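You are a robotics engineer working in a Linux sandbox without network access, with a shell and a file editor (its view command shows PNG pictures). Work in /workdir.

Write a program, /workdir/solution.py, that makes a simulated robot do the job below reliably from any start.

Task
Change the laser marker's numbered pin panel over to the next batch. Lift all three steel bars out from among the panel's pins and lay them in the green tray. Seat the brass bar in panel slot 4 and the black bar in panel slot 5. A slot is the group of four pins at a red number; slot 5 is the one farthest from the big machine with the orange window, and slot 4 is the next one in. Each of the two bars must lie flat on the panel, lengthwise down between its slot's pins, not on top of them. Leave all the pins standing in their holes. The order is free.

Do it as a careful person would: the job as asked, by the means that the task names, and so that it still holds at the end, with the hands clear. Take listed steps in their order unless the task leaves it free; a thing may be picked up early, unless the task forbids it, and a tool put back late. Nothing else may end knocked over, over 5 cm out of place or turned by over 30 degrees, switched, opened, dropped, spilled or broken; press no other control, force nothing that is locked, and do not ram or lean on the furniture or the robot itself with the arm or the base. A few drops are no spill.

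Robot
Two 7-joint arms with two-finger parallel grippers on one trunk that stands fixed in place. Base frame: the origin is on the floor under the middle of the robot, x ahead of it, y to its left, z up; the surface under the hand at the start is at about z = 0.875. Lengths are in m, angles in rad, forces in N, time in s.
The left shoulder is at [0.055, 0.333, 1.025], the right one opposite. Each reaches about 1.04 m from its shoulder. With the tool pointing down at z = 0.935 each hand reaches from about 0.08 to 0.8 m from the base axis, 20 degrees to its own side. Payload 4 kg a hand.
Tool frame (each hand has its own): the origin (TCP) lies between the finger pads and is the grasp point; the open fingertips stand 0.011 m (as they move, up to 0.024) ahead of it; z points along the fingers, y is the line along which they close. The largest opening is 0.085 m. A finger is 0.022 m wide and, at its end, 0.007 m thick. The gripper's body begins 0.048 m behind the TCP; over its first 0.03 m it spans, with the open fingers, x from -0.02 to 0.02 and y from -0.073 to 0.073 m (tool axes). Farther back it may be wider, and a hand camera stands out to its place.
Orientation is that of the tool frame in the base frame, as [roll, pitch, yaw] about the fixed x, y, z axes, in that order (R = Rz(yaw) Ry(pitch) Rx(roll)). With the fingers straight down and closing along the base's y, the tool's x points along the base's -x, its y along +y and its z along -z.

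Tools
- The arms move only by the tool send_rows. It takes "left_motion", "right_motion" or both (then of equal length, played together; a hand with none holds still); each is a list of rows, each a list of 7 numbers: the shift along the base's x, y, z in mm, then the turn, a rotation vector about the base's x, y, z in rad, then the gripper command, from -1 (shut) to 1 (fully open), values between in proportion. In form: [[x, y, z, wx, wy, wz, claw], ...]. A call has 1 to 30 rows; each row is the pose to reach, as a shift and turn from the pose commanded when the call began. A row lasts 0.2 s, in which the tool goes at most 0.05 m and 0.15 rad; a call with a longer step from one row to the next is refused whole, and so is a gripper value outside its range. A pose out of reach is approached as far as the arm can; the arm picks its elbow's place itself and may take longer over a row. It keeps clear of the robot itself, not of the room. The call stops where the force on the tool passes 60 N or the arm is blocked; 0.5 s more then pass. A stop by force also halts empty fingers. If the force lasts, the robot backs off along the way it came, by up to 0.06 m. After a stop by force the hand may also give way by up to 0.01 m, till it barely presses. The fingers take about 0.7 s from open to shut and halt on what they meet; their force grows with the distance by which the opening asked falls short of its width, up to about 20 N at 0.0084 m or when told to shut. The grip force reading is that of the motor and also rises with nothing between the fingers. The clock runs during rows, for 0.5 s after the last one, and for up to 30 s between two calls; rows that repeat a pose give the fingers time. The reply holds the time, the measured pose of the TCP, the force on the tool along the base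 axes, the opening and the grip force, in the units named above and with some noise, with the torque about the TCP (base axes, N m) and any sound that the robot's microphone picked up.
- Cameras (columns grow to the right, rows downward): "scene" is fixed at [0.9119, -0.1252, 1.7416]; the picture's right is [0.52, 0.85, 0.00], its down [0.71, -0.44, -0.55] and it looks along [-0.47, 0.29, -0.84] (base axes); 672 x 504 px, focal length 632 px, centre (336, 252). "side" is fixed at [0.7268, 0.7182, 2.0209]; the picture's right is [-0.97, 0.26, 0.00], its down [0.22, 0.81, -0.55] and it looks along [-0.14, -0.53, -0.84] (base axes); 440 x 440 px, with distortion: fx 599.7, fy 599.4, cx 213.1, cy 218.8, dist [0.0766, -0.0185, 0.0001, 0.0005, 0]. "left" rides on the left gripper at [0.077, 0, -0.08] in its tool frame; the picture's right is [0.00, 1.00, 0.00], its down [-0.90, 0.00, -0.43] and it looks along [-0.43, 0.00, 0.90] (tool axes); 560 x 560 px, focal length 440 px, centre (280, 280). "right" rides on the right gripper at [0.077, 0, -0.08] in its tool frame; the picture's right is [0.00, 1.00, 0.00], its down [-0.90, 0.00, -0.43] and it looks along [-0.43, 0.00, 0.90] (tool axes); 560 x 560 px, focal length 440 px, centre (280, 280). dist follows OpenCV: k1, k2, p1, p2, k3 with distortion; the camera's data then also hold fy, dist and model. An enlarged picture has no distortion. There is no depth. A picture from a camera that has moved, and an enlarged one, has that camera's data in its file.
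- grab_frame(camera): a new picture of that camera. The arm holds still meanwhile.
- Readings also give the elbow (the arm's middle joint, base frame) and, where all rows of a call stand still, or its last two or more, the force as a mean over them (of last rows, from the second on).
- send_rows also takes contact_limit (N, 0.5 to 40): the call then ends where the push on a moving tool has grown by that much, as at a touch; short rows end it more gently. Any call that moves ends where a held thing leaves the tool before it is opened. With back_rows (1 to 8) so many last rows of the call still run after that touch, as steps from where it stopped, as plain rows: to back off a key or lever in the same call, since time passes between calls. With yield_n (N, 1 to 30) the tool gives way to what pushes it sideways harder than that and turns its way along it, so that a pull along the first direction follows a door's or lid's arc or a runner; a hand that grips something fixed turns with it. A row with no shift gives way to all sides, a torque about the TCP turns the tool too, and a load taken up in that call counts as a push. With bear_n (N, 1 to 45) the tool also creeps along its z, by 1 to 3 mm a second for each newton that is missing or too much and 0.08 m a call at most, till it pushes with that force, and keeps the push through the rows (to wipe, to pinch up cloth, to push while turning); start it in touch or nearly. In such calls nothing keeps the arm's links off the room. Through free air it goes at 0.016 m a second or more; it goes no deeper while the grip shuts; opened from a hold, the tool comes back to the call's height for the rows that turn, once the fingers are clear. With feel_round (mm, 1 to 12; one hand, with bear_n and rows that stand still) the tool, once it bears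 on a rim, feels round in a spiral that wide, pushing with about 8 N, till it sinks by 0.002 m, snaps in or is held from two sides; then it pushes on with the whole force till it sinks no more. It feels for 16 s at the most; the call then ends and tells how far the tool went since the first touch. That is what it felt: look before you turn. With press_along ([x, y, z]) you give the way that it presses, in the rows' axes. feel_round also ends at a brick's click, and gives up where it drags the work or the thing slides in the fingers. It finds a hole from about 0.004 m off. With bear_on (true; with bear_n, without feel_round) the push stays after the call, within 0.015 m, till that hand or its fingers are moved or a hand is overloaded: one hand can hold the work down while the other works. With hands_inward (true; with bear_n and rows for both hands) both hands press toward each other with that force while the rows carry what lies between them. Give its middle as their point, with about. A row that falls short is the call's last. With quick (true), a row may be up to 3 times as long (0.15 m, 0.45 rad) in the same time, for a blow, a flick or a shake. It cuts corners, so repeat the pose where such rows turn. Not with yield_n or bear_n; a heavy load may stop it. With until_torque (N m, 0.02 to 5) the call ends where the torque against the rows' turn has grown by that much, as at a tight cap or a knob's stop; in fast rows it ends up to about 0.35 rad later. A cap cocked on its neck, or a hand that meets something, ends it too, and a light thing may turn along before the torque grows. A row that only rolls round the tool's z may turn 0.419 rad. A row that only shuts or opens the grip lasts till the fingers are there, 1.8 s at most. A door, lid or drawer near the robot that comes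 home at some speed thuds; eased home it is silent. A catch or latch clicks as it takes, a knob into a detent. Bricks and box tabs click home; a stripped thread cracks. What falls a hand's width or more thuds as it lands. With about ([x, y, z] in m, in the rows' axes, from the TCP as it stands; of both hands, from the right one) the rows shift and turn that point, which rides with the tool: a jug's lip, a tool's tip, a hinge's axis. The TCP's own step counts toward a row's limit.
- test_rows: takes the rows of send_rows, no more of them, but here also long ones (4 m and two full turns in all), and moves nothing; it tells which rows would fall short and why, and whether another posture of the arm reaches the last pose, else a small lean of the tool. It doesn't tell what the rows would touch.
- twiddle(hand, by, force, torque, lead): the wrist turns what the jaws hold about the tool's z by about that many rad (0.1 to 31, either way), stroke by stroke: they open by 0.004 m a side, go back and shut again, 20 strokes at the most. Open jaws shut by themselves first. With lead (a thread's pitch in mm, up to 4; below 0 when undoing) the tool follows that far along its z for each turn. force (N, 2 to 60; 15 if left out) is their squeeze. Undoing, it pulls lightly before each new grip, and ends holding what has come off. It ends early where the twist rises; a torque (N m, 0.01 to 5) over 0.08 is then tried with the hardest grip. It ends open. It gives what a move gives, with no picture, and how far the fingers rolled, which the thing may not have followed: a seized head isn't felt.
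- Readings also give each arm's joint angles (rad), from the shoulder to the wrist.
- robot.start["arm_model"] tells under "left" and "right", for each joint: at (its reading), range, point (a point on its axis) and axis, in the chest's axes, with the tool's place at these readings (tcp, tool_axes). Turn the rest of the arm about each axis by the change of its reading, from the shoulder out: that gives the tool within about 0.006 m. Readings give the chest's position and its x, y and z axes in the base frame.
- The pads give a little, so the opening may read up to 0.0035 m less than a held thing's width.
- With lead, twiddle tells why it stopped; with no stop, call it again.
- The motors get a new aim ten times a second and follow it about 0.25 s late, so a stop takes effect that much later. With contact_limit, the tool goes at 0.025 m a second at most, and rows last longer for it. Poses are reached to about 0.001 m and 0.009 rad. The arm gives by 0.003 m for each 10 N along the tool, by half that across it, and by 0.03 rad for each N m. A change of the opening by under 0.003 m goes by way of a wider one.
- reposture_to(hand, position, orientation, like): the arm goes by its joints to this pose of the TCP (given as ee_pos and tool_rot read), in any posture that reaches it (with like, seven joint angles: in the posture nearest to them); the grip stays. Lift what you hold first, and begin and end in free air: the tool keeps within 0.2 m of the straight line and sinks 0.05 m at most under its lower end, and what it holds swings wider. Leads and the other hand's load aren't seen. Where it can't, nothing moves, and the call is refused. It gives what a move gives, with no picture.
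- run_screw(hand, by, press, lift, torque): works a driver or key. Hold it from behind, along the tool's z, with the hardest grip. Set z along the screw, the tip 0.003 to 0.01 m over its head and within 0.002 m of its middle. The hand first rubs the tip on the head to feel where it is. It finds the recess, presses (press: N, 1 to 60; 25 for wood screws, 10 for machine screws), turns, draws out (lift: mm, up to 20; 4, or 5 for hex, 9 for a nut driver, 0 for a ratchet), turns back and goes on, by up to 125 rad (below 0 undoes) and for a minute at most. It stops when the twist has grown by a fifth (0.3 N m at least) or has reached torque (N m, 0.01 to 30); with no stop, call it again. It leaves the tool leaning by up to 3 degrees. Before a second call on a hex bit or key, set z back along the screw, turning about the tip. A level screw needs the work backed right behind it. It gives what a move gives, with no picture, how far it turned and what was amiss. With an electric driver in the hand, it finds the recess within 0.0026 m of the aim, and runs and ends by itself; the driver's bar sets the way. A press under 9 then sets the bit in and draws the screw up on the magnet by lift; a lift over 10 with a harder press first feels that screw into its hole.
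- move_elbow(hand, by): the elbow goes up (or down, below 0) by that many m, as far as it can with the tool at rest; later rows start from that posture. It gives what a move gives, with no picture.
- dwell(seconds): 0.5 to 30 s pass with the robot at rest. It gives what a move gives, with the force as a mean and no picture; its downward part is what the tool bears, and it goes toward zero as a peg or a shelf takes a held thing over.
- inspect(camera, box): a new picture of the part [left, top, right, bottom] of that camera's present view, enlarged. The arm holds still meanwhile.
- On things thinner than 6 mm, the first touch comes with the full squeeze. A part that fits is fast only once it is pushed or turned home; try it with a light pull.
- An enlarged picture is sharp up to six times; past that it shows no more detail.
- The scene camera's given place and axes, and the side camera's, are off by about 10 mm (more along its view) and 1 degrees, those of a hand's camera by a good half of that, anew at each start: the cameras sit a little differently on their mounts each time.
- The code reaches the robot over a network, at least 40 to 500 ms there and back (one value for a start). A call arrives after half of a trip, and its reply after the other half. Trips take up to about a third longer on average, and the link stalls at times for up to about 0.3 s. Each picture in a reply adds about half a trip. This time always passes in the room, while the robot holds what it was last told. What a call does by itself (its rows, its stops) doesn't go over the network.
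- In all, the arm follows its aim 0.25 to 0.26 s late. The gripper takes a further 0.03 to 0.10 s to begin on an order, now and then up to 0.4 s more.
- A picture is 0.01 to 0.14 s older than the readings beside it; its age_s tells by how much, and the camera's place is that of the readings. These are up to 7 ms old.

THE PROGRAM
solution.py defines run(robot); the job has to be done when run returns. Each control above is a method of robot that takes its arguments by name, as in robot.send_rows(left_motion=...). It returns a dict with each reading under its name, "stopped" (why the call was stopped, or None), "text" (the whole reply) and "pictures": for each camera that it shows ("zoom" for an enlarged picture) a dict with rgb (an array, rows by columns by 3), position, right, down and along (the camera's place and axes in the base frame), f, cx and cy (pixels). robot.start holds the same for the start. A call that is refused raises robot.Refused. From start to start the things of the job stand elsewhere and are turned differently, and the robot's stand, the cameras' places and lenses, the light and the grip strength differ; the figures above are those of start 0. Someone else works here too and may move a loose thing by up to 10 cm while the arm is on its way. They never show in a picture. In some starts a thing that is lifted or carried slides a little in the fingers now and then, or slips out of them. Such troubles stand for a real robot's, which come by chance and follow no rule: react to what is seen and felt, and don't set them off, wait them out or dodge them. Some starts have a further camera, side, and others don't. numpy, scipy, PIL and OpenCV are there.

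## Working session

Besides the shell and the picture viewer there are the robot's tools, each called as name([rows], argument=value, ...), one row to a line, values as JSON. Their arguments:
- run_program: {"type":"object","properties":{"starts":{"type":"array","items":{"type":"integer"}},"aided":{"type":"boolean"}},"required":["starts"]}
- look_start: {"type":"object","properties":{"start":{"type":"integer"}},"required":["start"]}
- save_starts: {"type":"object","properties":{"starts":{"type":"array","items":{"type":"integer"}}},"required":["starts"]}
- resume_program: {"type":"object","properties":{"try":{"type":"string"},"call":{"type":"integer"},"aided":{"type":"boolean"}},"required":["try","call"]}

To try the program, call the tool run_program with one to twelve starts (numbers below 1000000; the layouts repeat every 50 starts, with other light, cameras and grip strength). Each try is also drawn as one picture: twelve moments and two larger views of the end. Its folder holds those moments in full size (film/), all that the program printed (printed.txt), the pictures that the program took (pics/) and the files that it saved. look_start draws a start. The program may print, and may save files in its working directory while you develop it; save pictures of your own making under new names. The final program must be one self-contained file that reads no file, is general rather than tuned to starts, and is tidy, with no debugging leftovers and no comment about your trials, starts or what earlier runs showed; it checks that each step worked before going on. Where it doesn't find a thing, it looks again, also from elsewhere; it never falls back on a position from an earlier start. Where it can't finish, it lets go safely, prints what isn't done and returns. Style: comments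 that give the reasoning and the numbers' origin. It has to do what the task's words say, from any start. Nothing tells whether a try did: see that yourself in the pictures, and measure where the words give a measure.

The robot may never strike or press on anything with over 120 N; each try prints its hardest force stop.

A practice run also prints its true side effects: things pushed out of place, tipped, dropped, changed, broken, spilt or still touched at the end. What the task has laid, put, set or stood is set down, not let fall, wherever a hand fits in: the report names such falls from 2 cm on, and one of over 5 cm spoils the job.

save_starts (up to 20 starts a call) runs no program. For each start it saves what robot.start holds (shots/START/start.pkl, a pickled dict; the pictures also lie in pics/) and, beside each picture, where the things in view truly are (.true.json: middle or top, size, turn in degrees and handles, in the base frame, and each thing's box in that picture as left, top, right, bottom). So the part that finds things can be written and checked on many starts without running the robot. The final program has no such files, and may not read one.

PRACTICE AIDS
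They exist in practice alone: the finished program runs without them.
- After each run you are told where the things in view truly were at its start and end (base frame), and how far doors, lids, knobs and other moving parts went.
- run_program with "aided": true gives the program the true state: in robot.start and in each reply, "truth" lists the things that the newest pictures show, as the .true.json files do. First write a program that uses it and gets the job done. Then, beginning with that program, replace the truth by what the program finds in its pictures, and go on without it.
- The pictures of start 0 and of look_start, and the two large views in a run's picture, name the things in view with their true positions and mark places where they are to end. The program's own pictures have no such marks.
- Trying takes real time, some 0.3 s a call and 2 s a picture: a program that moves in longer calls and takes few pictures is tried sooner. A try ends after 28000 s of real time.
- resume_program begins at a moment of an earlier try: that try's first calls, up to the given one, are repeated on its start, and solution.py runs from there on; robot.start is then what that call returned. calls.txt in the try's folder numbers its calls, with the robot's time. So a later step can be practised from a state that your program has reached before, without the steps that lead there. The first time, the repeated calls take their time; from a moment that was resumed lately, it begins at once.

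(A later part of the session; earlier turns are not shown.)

```bash
cd /workdir && sed -n 900,1406p solution.py
```

```text
        if grip not in self.known_places:
            search = self.slot_places if self.bar.kind in GOAL_SLOTS else self.tray_places
            self.known_places[grip] = search(grip)
        return self.known_places[grip]

    def slot_places(self, grip):
        frame = self.station.slot(self.bar.kind).moved([0, 0, 0], -grip.turn)
        # The pins leave the bar only 1.2 mm a side.
        free = (grip.width == BAR_WIDTH and room_for_hand(grip, frame, self.obstacles) > 0.003
                and room_for_bar(frame, self.obstacles) > 0.0005)
        return [frame] if free else []

    def tray_places(self, grip):
        station, tray = self.station, self.station.tray
        if tray is None:
            return []

        def cost(frame):
            """Bars lie best across the tray, and the arm is neither folded nor twisted."""
            pose = grip.pose(frame)
            return (abs(wrap(frame.heading - tray.heading - np.pi / 2, np.pi)) / (30 * DEG)
                    + abs(tray.to_local(frame.origin)[1]) / 0.03
                    + max(0.42 - stretch(pose), 0) / 0.04
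                    + abs(pose.heading - 60 * DEG) / (60 * DEG))

        frames = [tray.moved([x, y, TRAY_WALL + 0.001], turn)
                  for x in np.linspace(-0.06, 0.06, 9) for y in np.linspace(-0.018, 0.018, 5)
                  for turn in np.arange(0, 360, 15) * DEG]
        # The tray's place is known to about 3 mm: keep the bar 8 mm and the hand 5 mm off.
        frames = sorted((f for f in frames if station.in_tray(f, TRAY_WALL + 0.008)), key=cost)
        free = (frame for frame in frames if fits(grip, frame, self.obstacles, 0.005))
        frames = list(itertools.islice(free, 150))
        if not frames:
            return []
        # Prefer places that leave room for the bars still to come, with 3 mm more for errors.
        # follows[j, i] says that a bar can go to place j while one lies at place i.
        bars = np.array([bar_points(frame) for frame in frames])
        follows = np.array([np.minimum(room_for_hand(grip, frame, bars), room_for_bar(frame, bars))
                            for frame in frames]) > 0.008
        room_for = follows.any(axis=0).astype(int) + (follows @ follows & follows).any(axis=0)
        to_come = COUNTS["steel"] - 1 - station.done("steel")
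        return [frames[k] for k in np.argsort(-np.minimum(room_for, to_come), kind="stable")]

    def last_grip(self):
        """The best grip that would take the bar to its goal from a free place, or None."""
        return next((grip for grip in GRIPS if self.goal_places(grip)), None)

    def spare_places(self, grip):
        """Free places on the table, nearest first, where there is room to tip the bar over
        and to take it with its last grip. They keep a bar's length off the table's edge."""
        table, last = self.station.table, self.last_grip() or GRIPS[0]
        roomy = last._replace(opening=max(last.opening, 0.060))
        frames = [table.moved([x, y, 0.001], turn)
                  for x in np.arange(TABLE_AREA[0] + 0.07, PANEL_AREA[0] - 0.06, 0.02)
                  for y in np.arange(TABLE_AREA[2] + 0.07, TABLE_AREA[3] - 0.07, 0.02)
                  for turn in np.arange(0, 360, 45) * DEG]
        for frame in sorted(frames, key=lambda f: level_distance(f.origin, self.bar.frame.origin)
                            + 0.02 * abs(wrap(grip.pose(f).heading - table.heading))):
            if (not self.station.in_tray(frame, -0.04) and fits(grip, frame, self.obstacles, 0.008)
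                    and any(fits(roomy, frame.moved([0, 0, 0], turn), self.obstacles, 0.008)
                            for turn in (0, np.pi))):
                yield frame

    def plans(self):
        """Ways to move the bar, best first, as the grip, the place and whether that is its
        goal. Where no grip suits both ends of the way, it goes by way of a spare place."""
        room = {grip: room_for_hand(grip, self.bar.frame, self.obstacles) for grip in GRIPS}
        for least, most in ((AMPLE_ROOM, np.inf), (LEAST_ROOM, AMPLE_ROOM)):
            grips = [grip for grip in GRIPS if least < room[grip] <= most]
            for grip in grips:
                for place in self.goal_places(grip)[:2]:
                    yield grip, place, True
            for grip in grips if self.last_grip() else ():
                for place in itertools.islice(self.spare_places(grip), 2):
                    yield grip, place, False

    def drags(self):
        """Ways to draw a bar that no grip fits to where one does, shortest first: the first
        and the last pose of the shut fingertips on its top."""
        if self.last_grip() is None:
            return
        frame, obstacles = self.bar.frame, self.obstacles
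        top = frame.to_base(BAR_THICKNESS * UP)
        poses = [Pose(top, heading * DEG, lean)
                 for lean in LEANS for heading in (45, 25, 65, 5, 85, -15, 105, -35, 125)]
        for least, distance, direction in itertools.product(
                (AMPLE_ROOM, LEAST_ROOM), (0.010, 0.018, 0.026), range(0, 360, 30)):
            goal = frame.moved(distance * ahead(direction * DEG))
            if room_for_bar(goal, obstacles) < 0.002:
                continue
            if not any(room_for_hand(grip, goal, obstacles) > least for grip in GRIPS):
                continue
            for start in poses:
                end = start.shifted(goal.origin - frame.origin)
                if all(room_at(start.towards(end, share), hand_boxes(0.0), obstacles) > 0.001
                       for share in (0, 0.5, 1)):
                    yield start, end
                    break


# ---------------------------------------------------------------- the job

# Places for the camera in the panel's frame, with the hand's turn against the panel and its
# lean in degrees. Different turns and leans tell the camera's mount from the panel's place,
# and two far-apart views from one direction fix the panel's heading.
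CALIBRATION_VIEWS = [((-0.17, -0.07, 0.21), 35, 50), ((-0.19, 0.09, 0.21), -45, 50),
                     ((-0.09, 0.0, 0.16), 0, 15), ((-0.13, -0.10, 0.19), 0, 46),
                     ((-0.13, 0.10, 0.19), 0, 46)]
# Steel stands out best from straight above, where it mirrors no lamp. The first views cover
# the slots and the table. The further ones show a bar whole, past the fingers, however it
# lies on panel or table; the farther from the robot, the more the hand has to lean.
FIRST_VIEWS = [((0.0, -0.036, 0.21), 0, 42), ((0.0, 0.107, 0.21), 0, 42),
               ((-0.29, 0.0, 0.29), 0, 25), ((-0.44, 0.0, 0.29), 0, 25)]
FURTHER_VIEWS = [((x, y, height), 0, lean)
                 for x, height, lean in ((-0.34, 0.18, 20), (-0.25, 0.18, 20), (-0.15, 0.21, 25),
                                         (-0.09, 0.21, 28), (-0.03, 0.21, 40), (-0.43, 0.18, 20))
                 for y in (0.11, 0.0, -0.11)]


class Job:
    """The right arm does all the work: only it reaches both the steel bars and slot 5."""

    def __init__(self, robot):
        self.robot = robot
        self.arm = Arm(robot, "right")
        self.mount = np.zeros(6)
        self.station = None
        self.held = None            # the bar in the fingers and its grip
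        self.easy_posture = None
        self.failures = []          # the frames and poses at which no bar could be taken
        self.empty_pin_holes = 0

    # ---- getting about

    def park_left_arm(self):
        """Swing the idle hand out to the side, high above the bench's things."""
        left, shoulder, side = Arm(self.robot, "left"), SHOULDER * [1, -1, 1], 55 * DEG
        swing = side - np.arctan2(*(left.pose.point - shoulder)[1::-1])
        left.move(Pose(shoulder + 0.32 * ahead(side) + 0.2 * UP, left.pose.heading + swing, 0.0))

    def travel(self, goal, opening=WIDEST):
        """Up, across, and after a halt down to the goal, unless that is close below. Empty
        fingers take the opening at that halt, where they have room."""
        self.arm.move(*self.station.way(self.arm.pose, goal, self.held and self.held[1]))
        if not self.held:
            self.arm.set_opening(opening)
        if goal.point[2] < self.arm.pose.point[2] - 0.013:
            self.arm.move(goal, step=0.02)

    def unwind(self):
        """The elbow wanders from move to move, till a joint is at its end. Go back to a
        posture that is known to be good; returns False if it was within 0.4 rad of that."""
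        pose, joints = self.easy_posture

        def is_wound():
            return np.abs(np.subtract(self.arm.joints, joints)).max() > 0.4

        if not is_wound():
            return False
        self.travel(pose)
        if is_wound():
            self.arm.reposture(pose, joints)
        return True

    # ---- looking

    def picture(self):
        picture = self.robot.grab_frame(camera="right")["pictures"]["right"]
        return View(picture, self.arm.opening, self.mount)

    def look(self, place, turn, lean):
        panel = self.station.panel
        pose = camera_pose(panel.to_base(place), panel.heading + turn * DEG, lean * DEG)
        self.travel(within_reach(self.station.raised(pose)))
        return self.picture()

    def find_panel(self):
        """Look round from 0.5 m over the table, where a picture spans 0.6 m, until the whole
        panel is in view. Then close in on it."""
        for heading, distance in itertools.product((38, 55, 20, 72, 0, -25), (0.56, 0.46)):
            place = at_height(SHOULDER + distance * ahead(heading * DEG), TABLE_Z + 0.5)
            self.arm.move(within_reach(camera_pose(place, heading * DEG, 45 * DEG)))
            view = self.picture()
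            match = match_panel(view, TABLE_Z + PANEL_HEIGHT)
            if match:
                break
        else:
            raise Setback("the panel was not found")
        rough, sightings = match[0], [(view, *match[1:])]
        self.station = Station(rough)
        for viewpoint in CALIBRATION_VIEWS:
            view = self.look(*viewpoint)
            match = match_panel(view, rough.origin[2], rough)
            if match:
                sightings.append((view, *match[1:]))
        mount, panel, error = calibrate(sightings, rough)
        # A good fit leaves about 0.1 px.
        if len(sightings) < len(CALIBRATION_VIEWS) or error > 0.5:
            self.station = None
            raise Setback("the pictures of the panel disagree")
        self.mount, self.station = mount, Station(panel)

    def failed_poses(self, bar):
        return [pose for frame, pose in self.failures if bar.frame.lines_up(frame, 0.008, 15 * DEG)]

    def doubted(self, bar):
        """A sighting counts for less after each failure to take a bar there. A shadow is
        then dropped after one or two tries, and a clear bar only after six or more."""
        return bar._replace(rating=bar.rating - 0.04 * len(self.failed_poses(bar)))

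    def survey(self):
        """Find the tray and the bars anew, from more places while any is missing."""
        station, seen, table_views, tray = self.station, [], [], None
        holes = np.zeros(len(PINS), bool)
        for count, (place, turn, lean) in enumerate(FIRST_VIEWS + FURTHER_VIEWS, 1):
            view = self.look(place, turn, lean)
            if place[0] > PANEL_AREA[0]:
                seen += map(self.doubted, find_bars(view, station.panel, PANEL_AREA))
                holes |= empty_holes(view, station.panel.to_base(PINS))
            else:
                self.easy_posture = self.easy_posture or (self.arm.pose, self.arm.joints)
                floor = station.table.moved(PLATE * UP)
                seen += map(self.doubted, find_bars(view, floor, FREE_TABLE))
                table_views.append(view)
                tray = find_tray(table_views, station.table)
            station.bars = likeliest(seen)
            sure = sum(bar.rating > SURE_RATING for bar in station.bars) + bool(self.held)
            if count >= len(FIRST_VIEWS) and tray and sure >= sum(COUNTS.values()):
                break
        if tray:
            station.move_tray(tray)
        self.empty_pin_holes = int(holes.sum())
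        # The tray's floor is higher than the plate, on which the tray may partly stand.
        station.bars = [bar._replace(frame=bar.frame.moved(0.003 * UP))
                        if station.in_tray(bar.frame) else bar for bar in station.bars]

    def tray_has_moved(self, view):
        """The test for a moved tray, with the bars left out, and 5 mm round them."""
        station = self.station
        frames = [bar.frame for bar in station.bars]
        if self.held:
            frames.append(self.held[1].frame(self.arm.pose))
        for frame in frames:
            view.hide(frame.to_base(box_corners((-0.04, 0.04, -0.011, 0.011, -0.004, 0.013))))
        return station.tray is not None and tray_has_moved(view, station.table, station.tray)

    # ---- taking a bar

    def choose_plan(self, bar):
        """The best plan that the arm can really follow, with a grip that hasn't failed twice."""
        def has_failed(grip):
            pose = grip.pose(bar.frame)
            return 1 < sum(level_distance(pose.point, other.point) < 0.005
                           and abs(pose.heading - other.heading) < 10 * DEG
                           for other in self.failed_poses(bar))

        def can_follow(grip, place):
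            start, end = grip.pose(bar.frame), grip.pose(place)
            return self.arm.can_reach(*station.way(self.arm.pose, start), start,
                                      *station.way(start, end, grip), end)

        station = self.station
        plans = (plan for plan in Planner(station, bar).plans() if not has_failed(plan[0]))
        for grip, place, is_goal in itertools.islice(plans, 30):
            if can_follow(grip, place) or self.unwind() and can_follow(grip, place):
                return grip, place, is_goal
        return None

    def pick(self, bar, grip):
        """Take the bar and draw it straight up. Returns whether it lies flat in the grip."""
        arm = self.arm
        self.travel(grip.pose(bar.frame).shifted(HOVER * UP), grip.opening)
        self.failures.append((bar.frame, grip.pose(bar.frame)))     # until it has worked
        # Things may have been moved since they were last seen, so look once more.
        view = self.picture()
        frame = measure_bar(view, bar.frame)
        if frame is None or self.tray_has_moved(view):
            raise Setback("the bar or the tray is no longer where it was")
        # The bars are thin: only fingers that have touched the floor hold all of their height.
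        pose = grip.pose(frame)
        growth = (tip_reach(grip.width) - tip_reach(grip.opening)) * np.cos(grip.lean)
        if arm.lower(pose.shifted(-growth * UP)) > 0.004:      # bars are 6 mm high, pins 9 mm
            raise Setback("a finger came down on something")
        if growth > 0.001:
            arm.move(pose.at(arm.pose.point[2] + growth))
        arm.set_opening(0.0)
        # On so narrow a bar the opening reads true to 1 mm, and tells which way up it lies.
        flat = abs(arm.opening - grip.width) < 0.002
        if not flat and abs(arm.opening - BAR_THICKNESS) > 0.002:
            arm.set_opening(grip.opening)
            raise Setback("the fingers did not shut on the bar alone")
        self.failures = [(frame, pose) for frame, pose in self.failures
                         if level_distance(frame.origin, bar.frame.origin) > 0.008]
        self.station.forget(bar)
        self.held = bar, grip
        arm.move(arm.pose.shifted(0.015 * UP), step=0.003)
        return flat

    def draw_free(self, bar):
        """Draw a hemmed-in bar to where the fingers fit, by another way after each failure.
        Returns whether there was a way to try."""
        arm, station, tries = self.arm, self.station, len(self.failed_poses(bar))
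        for start, end in itertools.islice(Planner(station, bar).drags(), tries, tries + 6):
            if arm.can_reach(*station.way(arm.pose, start), start, end):
                self.failures.append((bar.frame, start))
                self.travel(start.shifted(HOVER * UP), opening=0.0)
                arm.lower(start)
                arm.rub(end.point - start.point, TOUCH)
                arm.move(arm.pose.shifted(HOVER * UP), step=0.005)
                return True
        return False

    # ---- setting it down

    def check_grip(self):
        if self.arm.opening < BAR_THICKNESS / 2:
            raise Setback("the bar slipped out of the fingers")

    def let_go(self):
        """Open the fingers on a bar that rests, and return it as it lies now."""
        self.check_grip()
        bar, grip = self.held
        self.arm.set_opening(grip.letting_go().opening)
        self.held = None
        bar = bar._replace(frame=grip.frame(self.arm.pose))
        self.station.bars.append(bar)
        return bar

    def set_down(self, place):
        """Lower the held bar onto a place. Returns how far above it that met something."""
        pose = self.held[1].pose(place)
        self.travel(pose.shifted(HOVER * UP))
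        self.check_grip()
        if self.tray_has_moved(self.picture()):
            self.survey()
            raise Setback("the tray was no longer where it had been")
        return self.arm.lower(pose)

    def see_lying(self, goal, distance, turn):
        """Draw the fingers out and return the bar's frame, if it is seen to lie at its goal."""
        self.arm.move(self.arm.pose.shifted(HOVER * UP), step=0.005)
        frame = measure_bar(self.picture(), goal)
        if frame is None or not frame.lines_up(goal, distance, turn):
            raise Setback("the bar did not stay where it was set down")
        return frame

    def lay_in_tray(self, place):
        # A bar that has slid in the fingers touches up to 6 mm early; a rim does so by more.
        if self.set_down(place) > 0.007:
            raise Setback("the bar came down on something in the tray")
        self.station.laid.append(self.see_lying(self.let_go().frame, 0.007, 6 * DEG))

    def set_aside(self, places):
        """Put the held bar on the table, to be gripped afresh. One that stands on its narrow
        side is pushed over near its top, upwards as well, since that edge rises as it tips."""
        arm, grip = self.arm, self.held[1]
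        on_edge = arm.opening < BAR_THICKNESS + 0.002
        for place in itertools.islice(places, 12):
            pose = grip.pose(place)
            if arm.can_reach(*self.station.way(arm.pose, pose, grip), pose):
                break
        else:
            raise Setback("there is no room to set the bar down")
        self.set_down(place)
        self.let_go()
        if on_edge:
            here, sideways = arm.pose, ahead(arm.pose.heading + np.pi / 2)
            arm.move(here.shifted(0.008 * UP), here.shifted(0.008 * (UP + sideways)),
                     here.shifted(0.013 * UP + 0.017 * sideways), step=0.003)

    def aim_at_slot(self):
        """The slot's frame and the pose that seats the held bar in it. One picture shows
        the bar and the holes before the slot, so errors of camera and arm drop out."""
        bar, grip = self.held
        panel, slot = self.station.panel, SLOTS[GOAL_SLOTS[bar.kind]]
        for back in (0.15, 0.16, 0.14):
            # From here the rows of holes lie on both sides of the held bar.
            point = panel.to_base([-back, 0.7 * slot[1], TRAVEL])
            self.travel(Pose(point, panel.heading, grip.lean))
            self.check_grip()
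            view, expected = self.picture(), grip.frame(self.arm.pose)
            match = match_panel(view, panel.origin[2], panel)
            held = measure_bar(view, expected, masked=False)
            if match and held:
                goal = match[0].moved(slot, -grip.turn)
                return goal, grip.pose(goal.moved(-expected.to_local(held.origin)))
        raise Setback("the bar and its slot could not be seen together")

    def seat(self):
        """Lower the held bar between its pins. The arm strays by about as much as the pins
        allow, so it may land on one, 9 mm up; then it tries again, a little to the side."""
        arm = self.arm
        goal, pose = self.aim_at_slot()
        sideways, correction = ahead(pose.heading + np.pi / 2), 0.0
        self.travel(pose.shifted(0.020 * UP))
        for search in (0, 0, 0, 0.0008, -0.0008, 0.0016, -0.0016):
            aim = pose.shifted((search + correction) * sideways)
            height = arm.lower(aim)
            self.check_grip()
            if 0.002 < height < 0.007:
                # It may only rub a pin: from the middle it goes on down.
                height = arm.lower(aim)
            if height < 0.007:
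                break
            correction = 0.5 * (aim.point - arm.pose.point) @ sideways
            arm.move(arm.pose.shifted(0.004 * UP))
        else:
            raise Setback("the bar did not go down between the pins")
        floor = min(arm.pose.point[2], pose.point[2] + 0.001)
        self.let_go()
        frame = self.see_lying(goal, 0.004, 3 * DEG)
        # Feel its top with the shut fingertips: with one end on a pin it is 5 mm too high.
        arm.set_opening(0.0)
        if arm.lower(pose._replace(point=at_height(goal.origin, floor + BAR_THICKNESS))) > 0.003:
            raise Setback("the bar does not lie flat in its slot")
        self.station.laid.append(frame)

    # ---- the whole

    def move_next_bar(self):
        """Bring a bar to its goal or nearer to it. Returns False if there is none to move."""
        for bar in self.station.pending():
            plan = self.choose_plan(bar)
            if plan:
                break
        else:
            return False
        grip, place, is_goal = plan
        flat = self.pick(bar, grip)
        if not flat or not is_goal:
            self.set_aside(Planner(self.station, bar).spare_places(grip) if is_goal else [place])
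            self.survey()
        elif bar.kind == "steel":
            self.lay_in_tray(place)
        else:
            self.seat()
        return True

    def recover(self):
        """Put down what a setback has left in the fingers, and get the hand up and unwound."""
        if self.held and self.arm.opening < BAR_THICKNESS / 2:
            self.held = None
            self.arm.set_opening(GRIPS[0].opening)
        if self.held:
            self.set_aside(Planner(self.station, self.held[0]).spare_places(self.held[1]))
        self.arm.move(self.station.raised(self.arm.pose), step=0.01)
        if self.easy_posture:
            self.unwind()

    def work(self):
        """Go on until a fresh survey finds nothing more to do, or three find no way to do it.
        A smooth job takes two rounds and five moves; the limits only end a hopeless one."""
        stuck = 0
        for attempt in range(24):
            try:
                if attempt == 0:
                    self.park_left_arm()
                if self.station is None:
                    self.find_panel()
                else:
                    self.recover()
                self.survey()
                if not self.station.pending():
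                    return
                moves = 0
                while moves < 8 and self.move_next_bar():
                    moves += 1
                if not moves and not any(map(self.draw_free, self.station.pending())):
                    stuck += 1
                    if stuck == 3:
                        return
            except (Setback, self.robot.Refused) as setback:
                print(f"Setback: {setback}")

    def leave(self):
        """Let go of anything still held, where it rests, and lift the hand clear."""
        if self.station is None:
            return
        try:
            if self.held and self.arm.opening > BAR_THICKNESS / 2:
                self.arm.lower(self.arm.pose.at(self.station.table.origin[2]))
                self.let_go()
            self.arm.move(self.arm.pose.at(self.station.panel.origin[2] + 0.15), step=0.02)
        except (Setback, self.robot.Refused) as setback:
            print(f"The hand could not be lifted clear: {setback}")

    def undone(self):
        if self.station is None:
            return ["the panel was not found, and nothing was moved"]
        done = [bar.kind for bar in self.station.bars if self.station.is_done(bar)]
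        left = [f"the {kind} bar is not seated in slot {slot}"
                for kind, slot in GOAL_SLOTS.items() if kind not in done]
        if done.count("steel") < COUNTS["steel"]:
            left.append(f"only {done.count('steel')} of the steel bars are laid in the tray")
        if self.empty_pin_holes:
            left.append(f"{self.empty_pin_holes} of the pins are out of their holes")
        return left


def run(robot):
    job = Job(robot)
    try:
        job.work()
    finally:
        job.leave()
    undone = job.undone()
    print("Not done: " + "; ".join(undone) + "." if undone else "The panel is changed over.")
```

run_program(starts=[30,31,32,33,34], aided=false)

```text
start 30: the program ran to its end; ended at 261 s after 113 calls; force stops 0; side effects: none; picture: runs/017_start30/film.png
truly, at the start (base frame, m): steel bar middle [0.725, 0.179, 0.965], turned 135.0 degrees; done tray top [0.385, -0.095, 0.879], turned -105.0 degrees; brass bar middle [0.509, 0.014, 0.878], turned 135.0 degrees; panel slot 4 top [0.722, 0.176, 0.962], turned 135.0 degrees; black aluminium bar middle [0.593, -0.032, 0.88], turned 170.0 degrees; panel slot 5 top [0.672, 0.227, 0.962], turned 135.0 degrees; steel bar middle [0.773, 0.126, 0.965], turned 135.0 degrees; steel bar middle [0.823, 0.075, 0.965], turned 135.0 degrees; marked-parts tray middle [0.385, -0.095, 0.881], turned -105.0 degrees; locating pin middle [0.646, 0.216, 0.963], turned 135.0 degrees; locating pin middle [0.661, 0.201, 0.963], turned 135.0 degrees; locating pin middle [0.683, 0.253, 0.963], turned 135.0 degrees; locating pin middle [0.696, 0.165, 0.963], turned 135.0 degrees; locating pin middle [0.698, 0.238, 0.963], turned 135.0 degrees; locating pin middle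 [0.711, 0.15, 0.963], turned 135.0 degrees; locating pin middle [0.733, 0.202, 0.963], turned 135.0 degrees
truly, at the end (base frame, m): steel bar middle [0.373, -0.138, 0.882], turned -135.0 degrees; done tray top [0.385, -0.095, 0.879], turned -105.0 degrees; brass bar middle [0.721, 0.177, 0.965], turned 134.0 degrees; panel slot 4 top [0.722, 0.176, 0.962], turned 135.0 degrees; black aluminium bar middle [0.673, 0.228, 0.965], turned 135.0 degrees; panel slot 5 top [0.672, 0.227, 0.962], turned 135.0 degrees; steel bar middle [0.396, -0.05, 0.882], turned -135.0 degrees; steel bar middle [0.384, -0.095, 0.882], turned -135.0 degrees; gauge lever middle [0.356, 0.753, 1.07], turned to -0.0 degrees (shut 0.0, open 30.0); marked-parts tray middle [0.385, -0.095, 0.881], turned -105.0 degrees; gauge plunger middle [0.392, 0.717, 1.012], slid to -0.0 (shut 0.0, open 0.014); degreaser spray middle [0.251, 0.774, 1.01], turned -60.0 degrees; thickness gauge middle [0.375, 0.7, 0.98], turned 135.0 degrees; glass cleaner spray middle [0.191, 0.884, 1.01], turned -75.0 degrees; station three button flap middle [0.613, -0.494, 0.893], turned to -0.0 degrees (shut 0.0, open 115.0); station three start button middle [0.618, -0.499, 0.891], slid to -0.0 (shut 0.0, open 0.004)
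truly, parts that move: gauge lever turns from 0 (shut) to 30 (open) degrees: -0 at the start, -0 to -0 on the way, -0 at the end; gauge plunger slides from 0 (shut) to 14 (open) mm: -0 at the start, -0 to -0 on the way, -0 at the end; station three button flap turns from 0 (shut) to 115 (open) degrees: -0 at the start, -0 to -0 on the way, -0 at the end; station three start button slides from 0 (shut) to 4 (open) mm: -0 at the start, -0 to -0 on the way, -0 at the end
The panel is changed over.

start 31: the program ran to its end; ended at 303 s after 114 calls; force stops 0; side effects: none; picture: runs/017_start31/film.png
truly, at the start (base frame, m): steel bar middle [0.725, 0.25, 0.965], turned 135.0 degrees; done tray top [0.436, -0.037, 0.88], turned 66.0 degrees; brass bar middle [0.509, 0.085, 0.878], turned 135.0 degrees; panel slot 4 top [0.722, 0.247, 0.962], turned 135.0 degrees; black aluminium bar middle [0.579, 0.037, 0.88], turned -98.0 degrees; panel slot 5 top [0.672, 0.298, 0.962], turned 135.0 degrees; steel bar middle [0.773, 0.196, 0.965], turned 135.0 degrees; steel bar middle [0.823, 0.146, 0.965], turned 135.0 degrees; marked-parts tray middle [0.436, -0.037, 0.882], turned 66.0 degrees; locating pin middle [0.646, 0.287, 0.963], turned 135.0 degrees; locating pin middle [0.661, 0.272, 0.963], turned 135.0 degrees; locating pin middle [0.683, 0.324, 0.963], turned 135.0 degrees; locating pin middle [0.696, 0.236, 0.963], turned 135.0 degrees; locating pin middle [0.698, 0.309, 0.963], turned 135.0 degrees; locating pin middle [0.711, 0.221, 0.963], turned 135.0 degrees; locating pin middle [0.733, 0.273, 0.963], turned 135.0 degrees
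truly, at the end (base frame, m): steel bar middle [0.417, -0.078, 0.883], turned -144.0 degrees; done tray top [0.437, -0.037, 0.88], turned 66.0 degrees; brass bar middle [0.722, 0.246, 0.965], turned 135.0 degrees; panel slot 4 top [0.722, 0.247, 0.962], turned 135.0 degrees; black aluminium bar middle [0.673, 0.298, 0.965], turned -45.0 degrees; panel slot 5 top [0.672, 0.298, 0.962], turned 135.0 degrees; steel bar middle [0.454, 0.004, 0.884], turned 67.0 degrees; steel bar middle [0.435, -0.037, 0.883], turned 66.0 degrees; marked-parts tray middle [0.437, -0.037, 0.882], turned 66.0 degrees; degreaser spray middle [0.251, 0.845, 1.01], turned -60.0 degrees; thickness gauge middle [0.375, 0.771, 0.98], turned 135.0 degrees; station two button flap middle [0.79, -0.246, 0.893], turned to -0.0 degrees (shut 0.0, open 115.0); station two start button middle [0.795, -0.252, 0.891], slid to -0.0 (shut 0.0, open 0.004)
truly, parts that move: station two button flap turns from 0 (shut) to 115 (open) degrees: -0 at the start, -0 to -0 on the way, -0 at the end; station two start button slides from 0 (shut) to 4 (open) mm: -0 at the start, -0 to -0 on the way, -0 at the end
The panel is changed over.

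start 32: the program ran to its end; ended at 454 s after 184 calls; force stops 0; side effects: steel bar was let fall 3 cm into its place; picture: runs/017_start32/film.png
truly, at the start (base frame, m): steel bar middle [0.725, 0.179, 0.965], turned 135.0 degrees; done tray top [0.424, -0.139, 0.88], turned 59.0 degrees; brass bar middle [0.509, 0.014, 0.878], turned 135.0 degrees; panel slot 4 top [0.722, 0.176, 0.962], turned 135.0 degrees; black aluminium bar middle [0.582, -0.042, 0.88], turned -165.0 degrees; panel slot 5 top [0.672, 0.227, 0.962], turned 135.0 degrees; steel bar middle [0.773, 0.126, 0.965], turned 135.0 degrees; steel bar middle [0.823, 0.075, 0.965], turned 135.0 degrees; marked-parts tray middle [0.424, -0.139, 0.882], turned 59.0 degrees; locating pin middle [0.646, 0.216, 0.963], turned 135.0 degrees; locating pin middle [0.661, 0.201, 0.963], turned 135.0 degrees; locating pin middle [0.683, 0.253, 0.963], turned 135.0 degrees; locating pin middle [0.698, 0.238, 0.963], turned 135.0 degrees; locating pin middle [0.696, 0.165, 0.963], turned 135.0 degrees; locating pin middle [0.711, 0.15, 0.963], turned 135.0 degrees; parts scale middle [0.53, 0.573, 0.884], turned 135.0 degrees
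truly, at the end (base frame, m): steel bar middle [0.456, -0.089, 0.884], turned 58.0 degrees; done tray top [0.424, -0.139, 0.88], turned 59.0 degrees; brass bar middle [0.723, 0.177, 0.965], turned 135.0 degrees; panel slot 4 top [0.722, 0.176, 0.962], turned 135.0 degrees; black aluminium bar middle [0.671, 0.226, 0.965], turned 135.0 degrees; panel slot 5 top [0.672, 0.227, 0.962], turned 135.0 degrees; steel bar middle [0.392, -0.191, 0.883], turned -137.0 degrees; steel bar middle [0.81, 0.06, 0.965], turned 128.0 degrees; degreaser spray trigger middle [0.233, 0.806, 1.1], turned to -0.0 degrees (shut 0.0, open 20.0); gauge lever middle [0.356, 0.753, 1.07], turned to -0.0 degrees (shut 0.0, open 30.0); marked-parts tray middle [0.424, -0.139, 0.882], turned 59.0 degrees; locating pin middle [0.711, 0.15, 0.963], turned 135.0 degrees; locating pin middle [0.696, 0.165, 0.963], turned 135.0 degrees; degreaser spray middle [0.251, 0.774, 1.01], turned -60.0 degrees; locating pin middle [0.661, 0.201, 0.963], turned 135.0 degrees; locating pin middle [0.646, 0.216, 0.963], turned 135.0 degrees
truly, parts that move: degreaser spray trigger turns from 0 (shut) to 20 (open) degrees: -0 at the start, -0 to -0 on the way, -0 at the end; gauge lever turns from 0 (shut) to 30 (open) degrees: -0 at the start, -0 to -0 on the way, -0 at the end; station three button flap turns from 0 (shut) to 115 (open) degrees: -0 at the start, -0 to -0 on the way, -0 at the end; station three start button slides from 0 (shut) to 4 (open) mm: -0 at the start, -0 to -0 on the way, -0 at the end; station two button flap turns from 0 (shut) to 115 (open) degrees: -0 at the start, -0 to -0 on the way, -0 at the end; station two start button slides from 0 (shut) to 4 (open) mm: -0 at the start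, -0 to -0 on the way, -0 at the end
Setback: stopped in row 7 (right hand): the held thing left the tool; the commanded pose is now the measured one
Not done: only 2 of the steel bars are laid in the tray.

start 33: the program ran to its end; ended at 249 s after 110 calls; force stops 0; side effects: none; picture: runs/017_start33/film.png
truly, at the start (base frame, m): steel bar middle [0.69, 0.215, 0.965], turned 135.0 degrees; done tray top [0.348, -0.038, 0.879], turned -105.0 degrees; brass bar middle [0.474, 0.049, 0.878], turned 135.0 degrees; panel slot 4 top [0.687, 0.212, 0.962], turned 135.0 degrees; black aluminium bar middle [0.544, -0.021, 0.88], turned 135.0 degrees; panel slot 5 top [0.636, 0.262, 0.962], turned 135.0 degrees; steel bar middle [0.737, 0.161, 0.965], turned 135.0 degrees; steel bar middle [0.788, 0.111, 0.965], turned 135.0 degrees; marked-parts tray middle [0.348, -0.038, 0.881], turned -105.0 degrees; locating pin middle [0.61, 0.251, 0.963], turned 135.0 degrees; locating pin middle [0.625, 0.236, 0.963], turned 135.0 degrees; locating pin middle [0.647, 0.288, 0.963], turned 135.0 degrees; locating pin middle [0.661, 0.201, 0.963], turned 135.0 degrees; locating pin middle [0.662, 0.273, 0.963], turned 135.0 degrees; locating pin middle [0.676, 0.186, 0.963], turned 135.0 degrees; locating pin middle [0.698, 0.238, 0.963], turned 135.0 degrees
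truly, at the end (base frame, m): steel bar middle [0.346, -0.036, 0.882], turned -135.0 degrees; done tray top [0.348, -0.038, 0.879], turned -105.0 degrees; brass bar middle [0.688, 0.213, 0.965], turned 135.0 degrees; panel slot 4 top [0.687, 0.212, 0.962], turned 135.0 degrees; black aluminium bar middle [0.637, 0.263, 0.965], turned 135.0 degrees; panel slot 5 top [0.636, 0.262, 0.962], turned 135.0 degrees; steel bar middle [0.333, -0.079, 0.882], turned -135.0 degrees; steel bar middle [0.359, 0.006, 0.882], turned -135.0 degrees; gauge lever middle [0.321, 0.788, 1.07], turned to -0.0 degrees (shut 0.0, open 30.0); marked-parts tray middle [0.348, -0.038, 0.881], turned -105.0 degrees; gauge plunger middle [0.356, 0.752, 1.012], slid to -0.0 (shut 0.0, open 0.014); degreaser spray middle [0.216, 0.81, 1.01], turned -60.0 degrees; thickness gauge middle [0.339, 0.735, 0.98], turned 135.0 degrees; station three button flap middle [0.577, -0.459, 0.893], turned to -0.0 degrees (shut 0.0, open 115.0); station three start button middle [0.583, -0.464, 0.891], slid to -0.0 (shut 0.0, open 0.004); station two button flap middle [0.754, -0.282, 0.893], turned to -0.0 degrees (shut 0.0, open 115.0)
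truly, parts that move: gauge lever turns from 0 (shut) to 30 (open) degrees: -0 at the start, -0 to -0 on the way, -0 at the end; gauge plunger slides from 0 (shut) to 14 (open) mm: -0 at the start, -0 to -0 on the way, -0 at the end; station three button flap turns from 0 (shut) to 115 (open) degrees: -0 at the start, -0 to -0 on the way, -0 at the end; station three start button slides from 0 (shut) to 4 (open) mm: -0 at the start, -0 to -0 on the way, -0 at the end; station two button flap turns from 0 (shut) to 115 (open) degrees: -0 at the start, -0 to -0 on the way, -0 at the end
The panel is changed over.

start 34: the program ran to its end; ended at 247 s after 108 calls; force stops 0; side effects: none; picture: runs/017_start34/film.png
truly, at the start (base frame, m): steel bar middle [0.69, 0.215, 0.965], turned 135.0 degrees; done tray top [0.375, -0.093, 0.88], turned -172.0 degrees; brass bar middle [0.474, 0.049, 0.878], turned 135.0 degrees; panel slot 4 top [0.687, 0.212, 0.962], turned 135.0 degrees; black aluminium bar middle [0.536, -0.021, 0.88], turned -14.0 degrees; panel slot 5 top [0.636, 0.262, 0.962], turned 135.0 degrees; steel bar middle [0.737, 0.161, 0.965], turned 135.0 degrees; steel bar middle [0.788, 0.111, 0.965], turned 135.0 degrees; locating pin middle [0.61, 0.251, 0.963], turned 135.0 degrees; marked-parts tray middle [0.375, -0.093, 0.882], turned -172.0 degrees; locating pin middle [0.625, 0.236, 0.963], turned 135.0 degrees; locating pin middle [0.647, 0.288, 0.963], turned 135.0 degrees; locating pin middle [0.662, 0.273, 0.963], turned 135.0 degrees; locating pin middle [0.661, 0.201, 0.963], turned 135.0 degrees; locating pin middle [0.698, 0.238, 0.963], turned 135.0 degrees; locating pin middle [0.676, 0.186, 0.963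], turned 135.0 degrees
truly, at the end (base frame, m): steel bar middle [0.432, -0.082, 0.884], turned -171.0 degrees; done tray top [0.375, -0.093, 0.88], turned -172.0 degrees; brass bar middle [0.687, 0.212, 0.965], turned 135.0 degrees; panel slot 4 top [0.687, 0.212, 0.962], turned 135.0 degrees; black aluminium bar middle [0.636, 0.264, 0.965], turned -45.0 degrees; panel slot 5 top [0.636, 0.262, 0.962], turned 135.0 degrees; steel bar middle [0.344, -0.097, 0.883], turned -156.0 degrees; steel bar middle [0.388, -0.089, 0.883], turned -156.0 degrees; marked-parts tray middle [0.375, -0.093, 0.882], turned -172.0 degrees; gauge lever middle [0.321, 0.788, 1.07], turned to -0.0 degrees (shut 0.0, open 30.0); gauge plunger middle [0.356, 0.752, 1.012], slid to -0.0 (shut 0.0, open 0.014); degreaser spray middle [0.216, 0.81, 1.01], turned -60.0 degrees; thickness gauge middle [0.339, 0.735, 0.98], turned 135.0 degrees; station three button flap middle [0.577, -0.459, 0.893], turned to -0.0 degrees (shut 0.0, open 115.0); station three start button middle [0.583, -0.464, 0.891], slid to -0.0 (shut 0.0, open 0.004); station two button flap middle [0.754, -0.282, 0.893], turned to -0.0 degrees (shut 0.0, open 115.0)
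truly, parts that move: gauge lever turns from 0 (shut) to 30 (open) degrees: -0 at the start, -0 to -0 on the way, -0 at the end; gauge plunger slides from 0 (shut) to 14 (open) mm: -0 at the start, -0 to -0 on the way, -0 at the end; station three button flap turns from 0 (shut) to 115 (open) degrees: -0 at the start, -0 to -0 on the way, -0 at the end; station three start button slides from 0 (shut) to 4 (open) mm: -0 at the start, -0 to -0 on the way, -0 at the end; station two button flap turns from 0 (shut) to 115 (open) degrees: -0 at the start, -0 to -0 on the way, -0 at the end
The panel is changed over.
```

View /workdir/runs/017_start32/film.png

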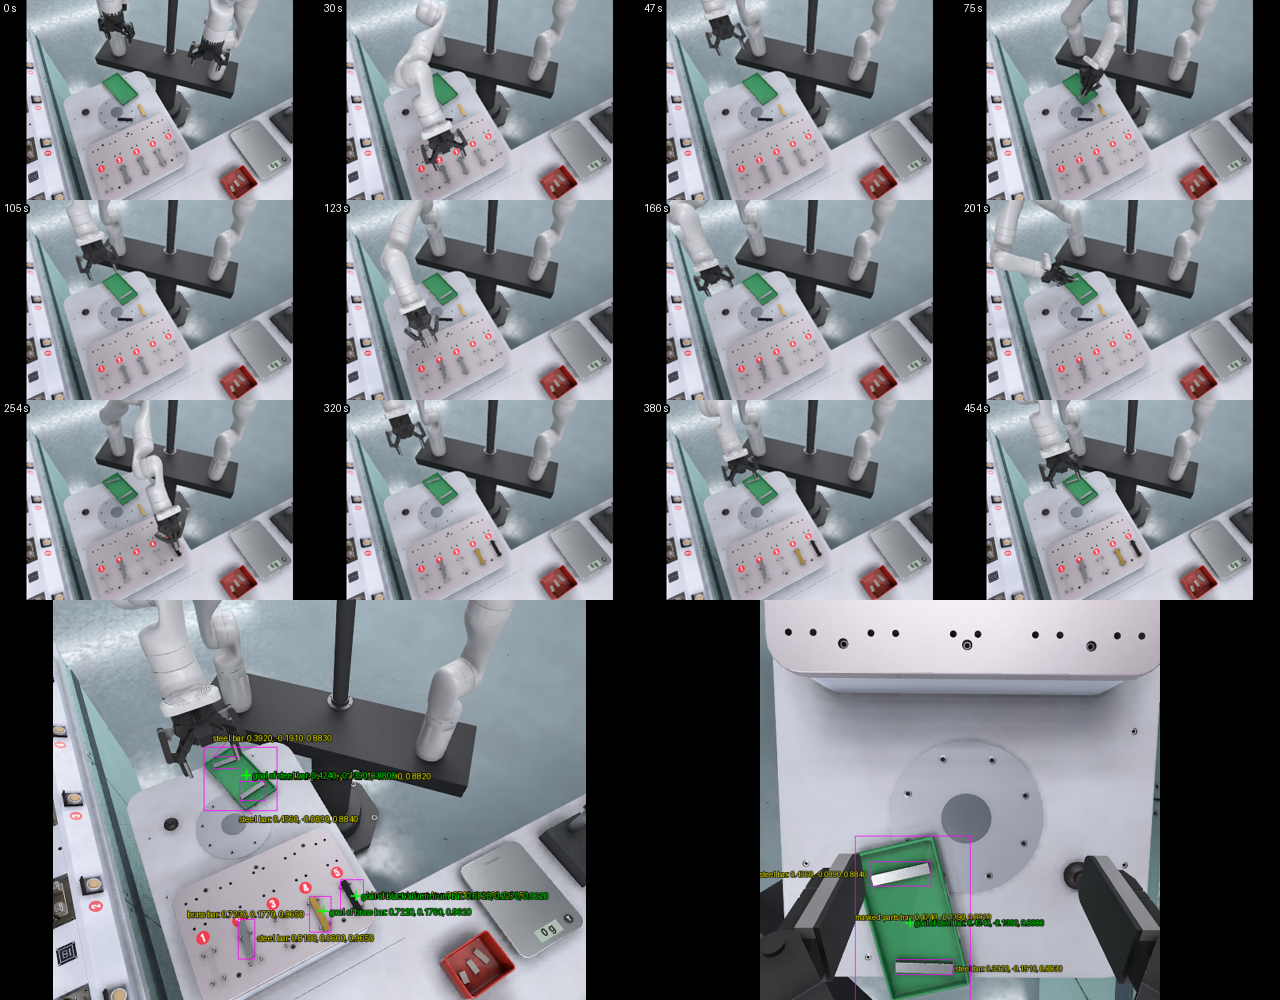

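```bash
cd /workdir && ls runs/017_start32 runs/017_start32/pics | head -120; cut -c1-200 runs/017_start32/calls.txt
```

```text
runs/017_start32:
calls.txt
film
film.png
pics
printed.txt
solution.py

runs/017_start32/pics:
000_left.json
000_left.png
000_right.json
000_right.png
000_scene.json
000_scene.png
000_side.json
000_side.png
004_right.json
004_right.png
006_right.json
006_right.png
009_right.json
009_right.png
011_right.json
011_right.png
014_right.json
014_right.png
016_right.json
016_right.png
020_right.json
020_right.png
023_right.json
023_right.png
026_right.json
026_right.png
030_right.json
030_right.png
036_right.json
036_right.png
044_right.json
044_right.png
049_right.json
049_right.png
061_right.json
061_right.png
074_right.json
074_right.png
076_right.json
076_right.png
079_right.json
079_right.png
081_right.json
081_right.png
084_right.json
084_right.png
086_right.json
086_right.png
089_right.json
089_right.png
091_right.json
091_right.png
094_right.json
094_right.png
099_right.json
099_right.png
106_right.json
106_right.png
110_right.json
110_right.png
116_right.json
116_right.png
122_right.json
122_right.png
130_right.json
130_right.png
138_right.json
138_right.png
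144_right.json
144_right.png
151_right.json
151_right.png
160_right.json
160_right.png
162_right.json
162_right.png
164_right.json
164_right.png
167_right.json
167_right.png
169_right.json
169_right.png
171_right.json
171_right.png
173_right.json
173_right.png
176_right.json
176_right.png
178_right.json
178_right.png
181_right.json
181_right.png
184_right.json
184_right.png
186_right.json
186_right.png
188_right.json
188_right.png
190_right.json
190_right.png
193_right.json
193_right.png
195_right.json
195_right.png
197_right.json
197_right.png
199_right.json
199_right.png
203_right.json
203_right.png
205_right.json
1 3.9 s send_rows
2 9.4 s send_rows
3 9.5 s grab_frame
4 13.2 s send_rows
5 13.4 s grab_frame
6 17.5 s send_rows
7 17.6 s grab_frame
8 20.9 s send_rows
9 21.0 s grab_frame
10 23.5 s send_rows
11 23.6 s grab_frame
12 26.4 s send_rows
13 26.6 s grab_frame
14 29.5 s send_rows
15 30.8 s send_rows
16 30.9 s grab_frame
17 35.1 s send_rows
18 35.3 s grab_frame
19 40.6 s send_rows
20 40.8 s grab_frame
21 46.6 s send_rows
22 47.8 s send_rows
23 48.0 s grab_frame
24 53.0 s test_rows
25 57.9 s send_rows
26 59.4 s send_rows
27 59.6 s grab_frame
28 65.4 s send_rows
29 66.9 s send_rows
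30 69.1 s send_rows
31 74.7 s send_rows
32 76.0 s send_rows
33 76.1 s grab_frame
34 80.4 s send_rows
35 81.7 s send_rows
36 83.9 s send_rows
37 84.0 s grab_frame
38 85.7 s test_rows
39 93.5 s send_rows
40 95.1 s send_rows
41 105.1 s reposture_to
42 105.3 s test_rows
43 109.2 s send_rows
44 110.7 s send_rows
45 110.9 s grab_frame
46 116.8 s send_rows
47 117.9 s send_rows
48 120.1 s send_rows
49 122.1 s send_rows
50 123.2 s send_rows
51 124.4 s send_rows
52 127.5 s send_rows
53 129.1 s send_rows
54 132.8 s send_rows
55 132.9 s grab_frame
56 137.1 s send_rows
57 137.2 s grab_frame
58 142.7 s send_rows
59 142.8 s grab_frame
60 148.0 s send_rows
61 148.1 s grab_frame
62 154.3 s send_rows
63 154.4 s grab_frame
64 160.3 s send_rows
65 160.4 s grab_frame
66 165.8 s send_rows
67 165.9 s grab_frame
68 171.7 s send_rows
69 171.9 s grab_frame
70 177.4 s send_rows
71 177.5 s grab_frame
72 182.3 s test_rows
73 185.8 s send_rows
74 186.8 s send_rows
75 187.0 s grab_frame
76 192.6 s send_rows
77 193.6 s send_rows
78 195.9 s send_rows
79 201.4 s send_rows
80 202.7 s send_rows
81 202.8 s grab_frame
82 207.0 s send_rows
83 208.0 s send_rows
84 210.3 s send_rows
85 210.4 s grab_frame
86 213.4 s test_rows
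87 216.8 s send_rows
88 217.9 s send_rows
89 219.9 s send_rows
90 220.0 s grab_frame
91 225.2 s send_rows
92 226.3 s send_rows
93 228.5 s send_rows
94 233.8 s send_rows
95 233.9 s grab_frame
96 237.6 s send_rows
97 238.9 s send_rows
98 241.7 s send_rows
99 243.7 s send_rows
100 245.3 s send_rows
101 247.6 s send_rows
102 247.7 s grab_frame
103 250.0 s send_rows
104 253.5 s send_rows
105 254.7 s test_rows
106 257.8 s send_rows
107 259.2 s send_rows
108 261.8 s send_rows
109 261.9 s grab_frame
110 267.2 s send_rows
111 268.3 s send_rows
112 270.6 s send_rows
113 273.8 s send_rows
114 273.9 s grab_frame
115 277.6 s send_rows
116 278.9 s send_rows
117 283.6 s send_rows
118 284.6 s send_rows
119 286.9 s send_rows
120 287.0 s grab_frame
121 289.0 s send_rows
122 292.3 s send_rows
123 294.7 s send_rows
124 298.6 s send_rows
125 299.6 s send_rows
126 303.2 s send_rows
127 304.5 s send_rows
128 304.6 s grab_frame
129 308.9 s send_rows
130 309.1 s grab_frame
131 314.2 s send_rows
132 314.3 s grab_frame
133 319.6 s send_rows
134 319.8 s grab_frame
135 325.0 s send_rows
136 325.1 s grab_frame
137 330.1 s send_rows
138 330.2 s grab_frame
139 335.0 s send_rows
140 335.1 s grab_frame
141 340.7 s send_rows
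142 340.8 s grab_frame
143 345.6 s send_rows
144 345.8 s grab_frame
145 351.5 s send_rows
146 355.0 s send_rows
147 355.1 s grab_frame
148 358.9 s send_rows
149 359.0 s grab_frame
150 364.4 s send_rows
151 364.5 s grab_frame
152 369.7 s send_rows
153 369.8 s grab_frame
154 375.0 s send_rows
155 375.2 s grab_frame
156 379.9 s send_rows
157 380.1 s grab_frame
158 384.6 s send_rows
159 384.7 s grab_frame
160 390.3 s send_rows
161 390.4 s grab_frame
162 395.3 s send_rows
163 395.4 s grab_frame
164 401.0 s send_rows
165 404.6 s send_rows
166 404.8 s grab_frame
167 408.5 s send_rows
168 408.6 s grab_frame
169 413.8 s send_rows
170 413.9 s grab_frame
171 419.3 s send_rows
172 419.4 s grab_frame
173 425.1 s send_rows
174 425.2 s grab_frame
175 430.1 s send_rows
176 430.2 s grab_frame
177 434.9 s send_rows
178 435.0 s grab_frame
179 440.6 s send_rows
180 440.8 s grab_frame
181 445.8 s send_rows
182 447.1 s send_rows
183 447.2 s grab_frame
184 454.4 s send_rows
```

```bash
cd /workdir && cat dev/ld.py dev/mont.py; ls runs/017_start32/pics | grep right.png | tr '\n' ' '; cat runs/017_start32/pics/074_right.json
```

```text
import sys,pickle; sys.path[:0]=['/workdir','/workdir/dev']
from lib import *
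import lib
from mont import mont
def load(run):
    log=pickle.load(open(f'/workdir/runs/{run}/log.pkl','rb')); m,o,h=pickle.load(open(f'/workdir/runs/{run}/cal.pkl','rb'))
    st=Station(Frame(o,h))
    return log,[View(e['pic'],e['opening'],m) for e in log],st
def crop(v,p,r=70):
    u=np.round(v.project(np.array(p,float))).astype(int)
    im=np.pad(v.rgb.astype(np.uint8),((400,400),(400,400),(0,0)))
    u=np.clip(u,-300,860)+400
    return im[u[1]-r:u[1]+r,u[0]-r:u[0]+r]
import cv2,numpy as np
def mont(ims,cols,size,name='m1.png',labels=None):
    o=[]
    for i,im in enumerate(ims):
        if im.ndim==2: im=np.dstack([im]*3)
        s=size/max(im.shape[:2]); im=cv2.resize(np.ascontiguousarray(im[:,:,::-1]).astype(np.uint8),None,fx=s,fy=s,interpolation=cv2.INTER_AREA if s<1 else cv2.INTER_CUBIC)
        c=np.zeros((size,size,3),np.uint8); c[:im.shape[0],:im.shape[1]]=im[:size,:size]
        if labels: cv2.putText(c,str(labels[i]),(3,16),0,.5,(0,0,0),3); cv2.putText(c,str(labels[i]),(3,16),0,.5,(0,255,255),1)
        o.append(c)
    while len(o)%cols: o.append(o[0]*0)
    cv2.imwrite('/workdir/'+name,np.vstack([np.hstack(o[i:i+cols]) for i in range(0,len(o),cols)]))
000_right.png 004_right.png 006_right.png 009_right.png 011_right.png 014_right.png 016_right.png 020_right.png 023_right.png 026_right.png 030_right.png 036_right.png 044_right.png 049_right.png 061_right.png 074_right.png 076_right.png 079_right.png 081_right.png 084_right.png 086_right.png 089_right.png 091_right.png 094_right.png 099_right.png 106_right.png 110_right.png 116_right.png 122_right.png 130_right.png 138_right.png 144_right.png 151_right.png 160_right.png 162_right.png 164_right.png 167_right.png 169_right.png 171_right.png 173_right.png 176_right.png 178_right.png 181_right.png 184_right.png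 186_right.png 188_right.png 190_right.png 193_right.png 195_right.png 197_right.png 199_right.png 203_right.png 205_right.png 207_right.png 209_right.png 212_right.png 214_right.png 216_right.png 218_right.png 221_right.png {"position": [0.7996, 0.1021, 1.1713], "right": [0.7087, -0.7055, -0.0027], "down": [-0.6776, -0.6796, -0.281], "along": [0.1963, 0.201, -0.9597], "f": 440.3, "cx": 280.0, "cy": 280.0, "age_s": 0.039}
```

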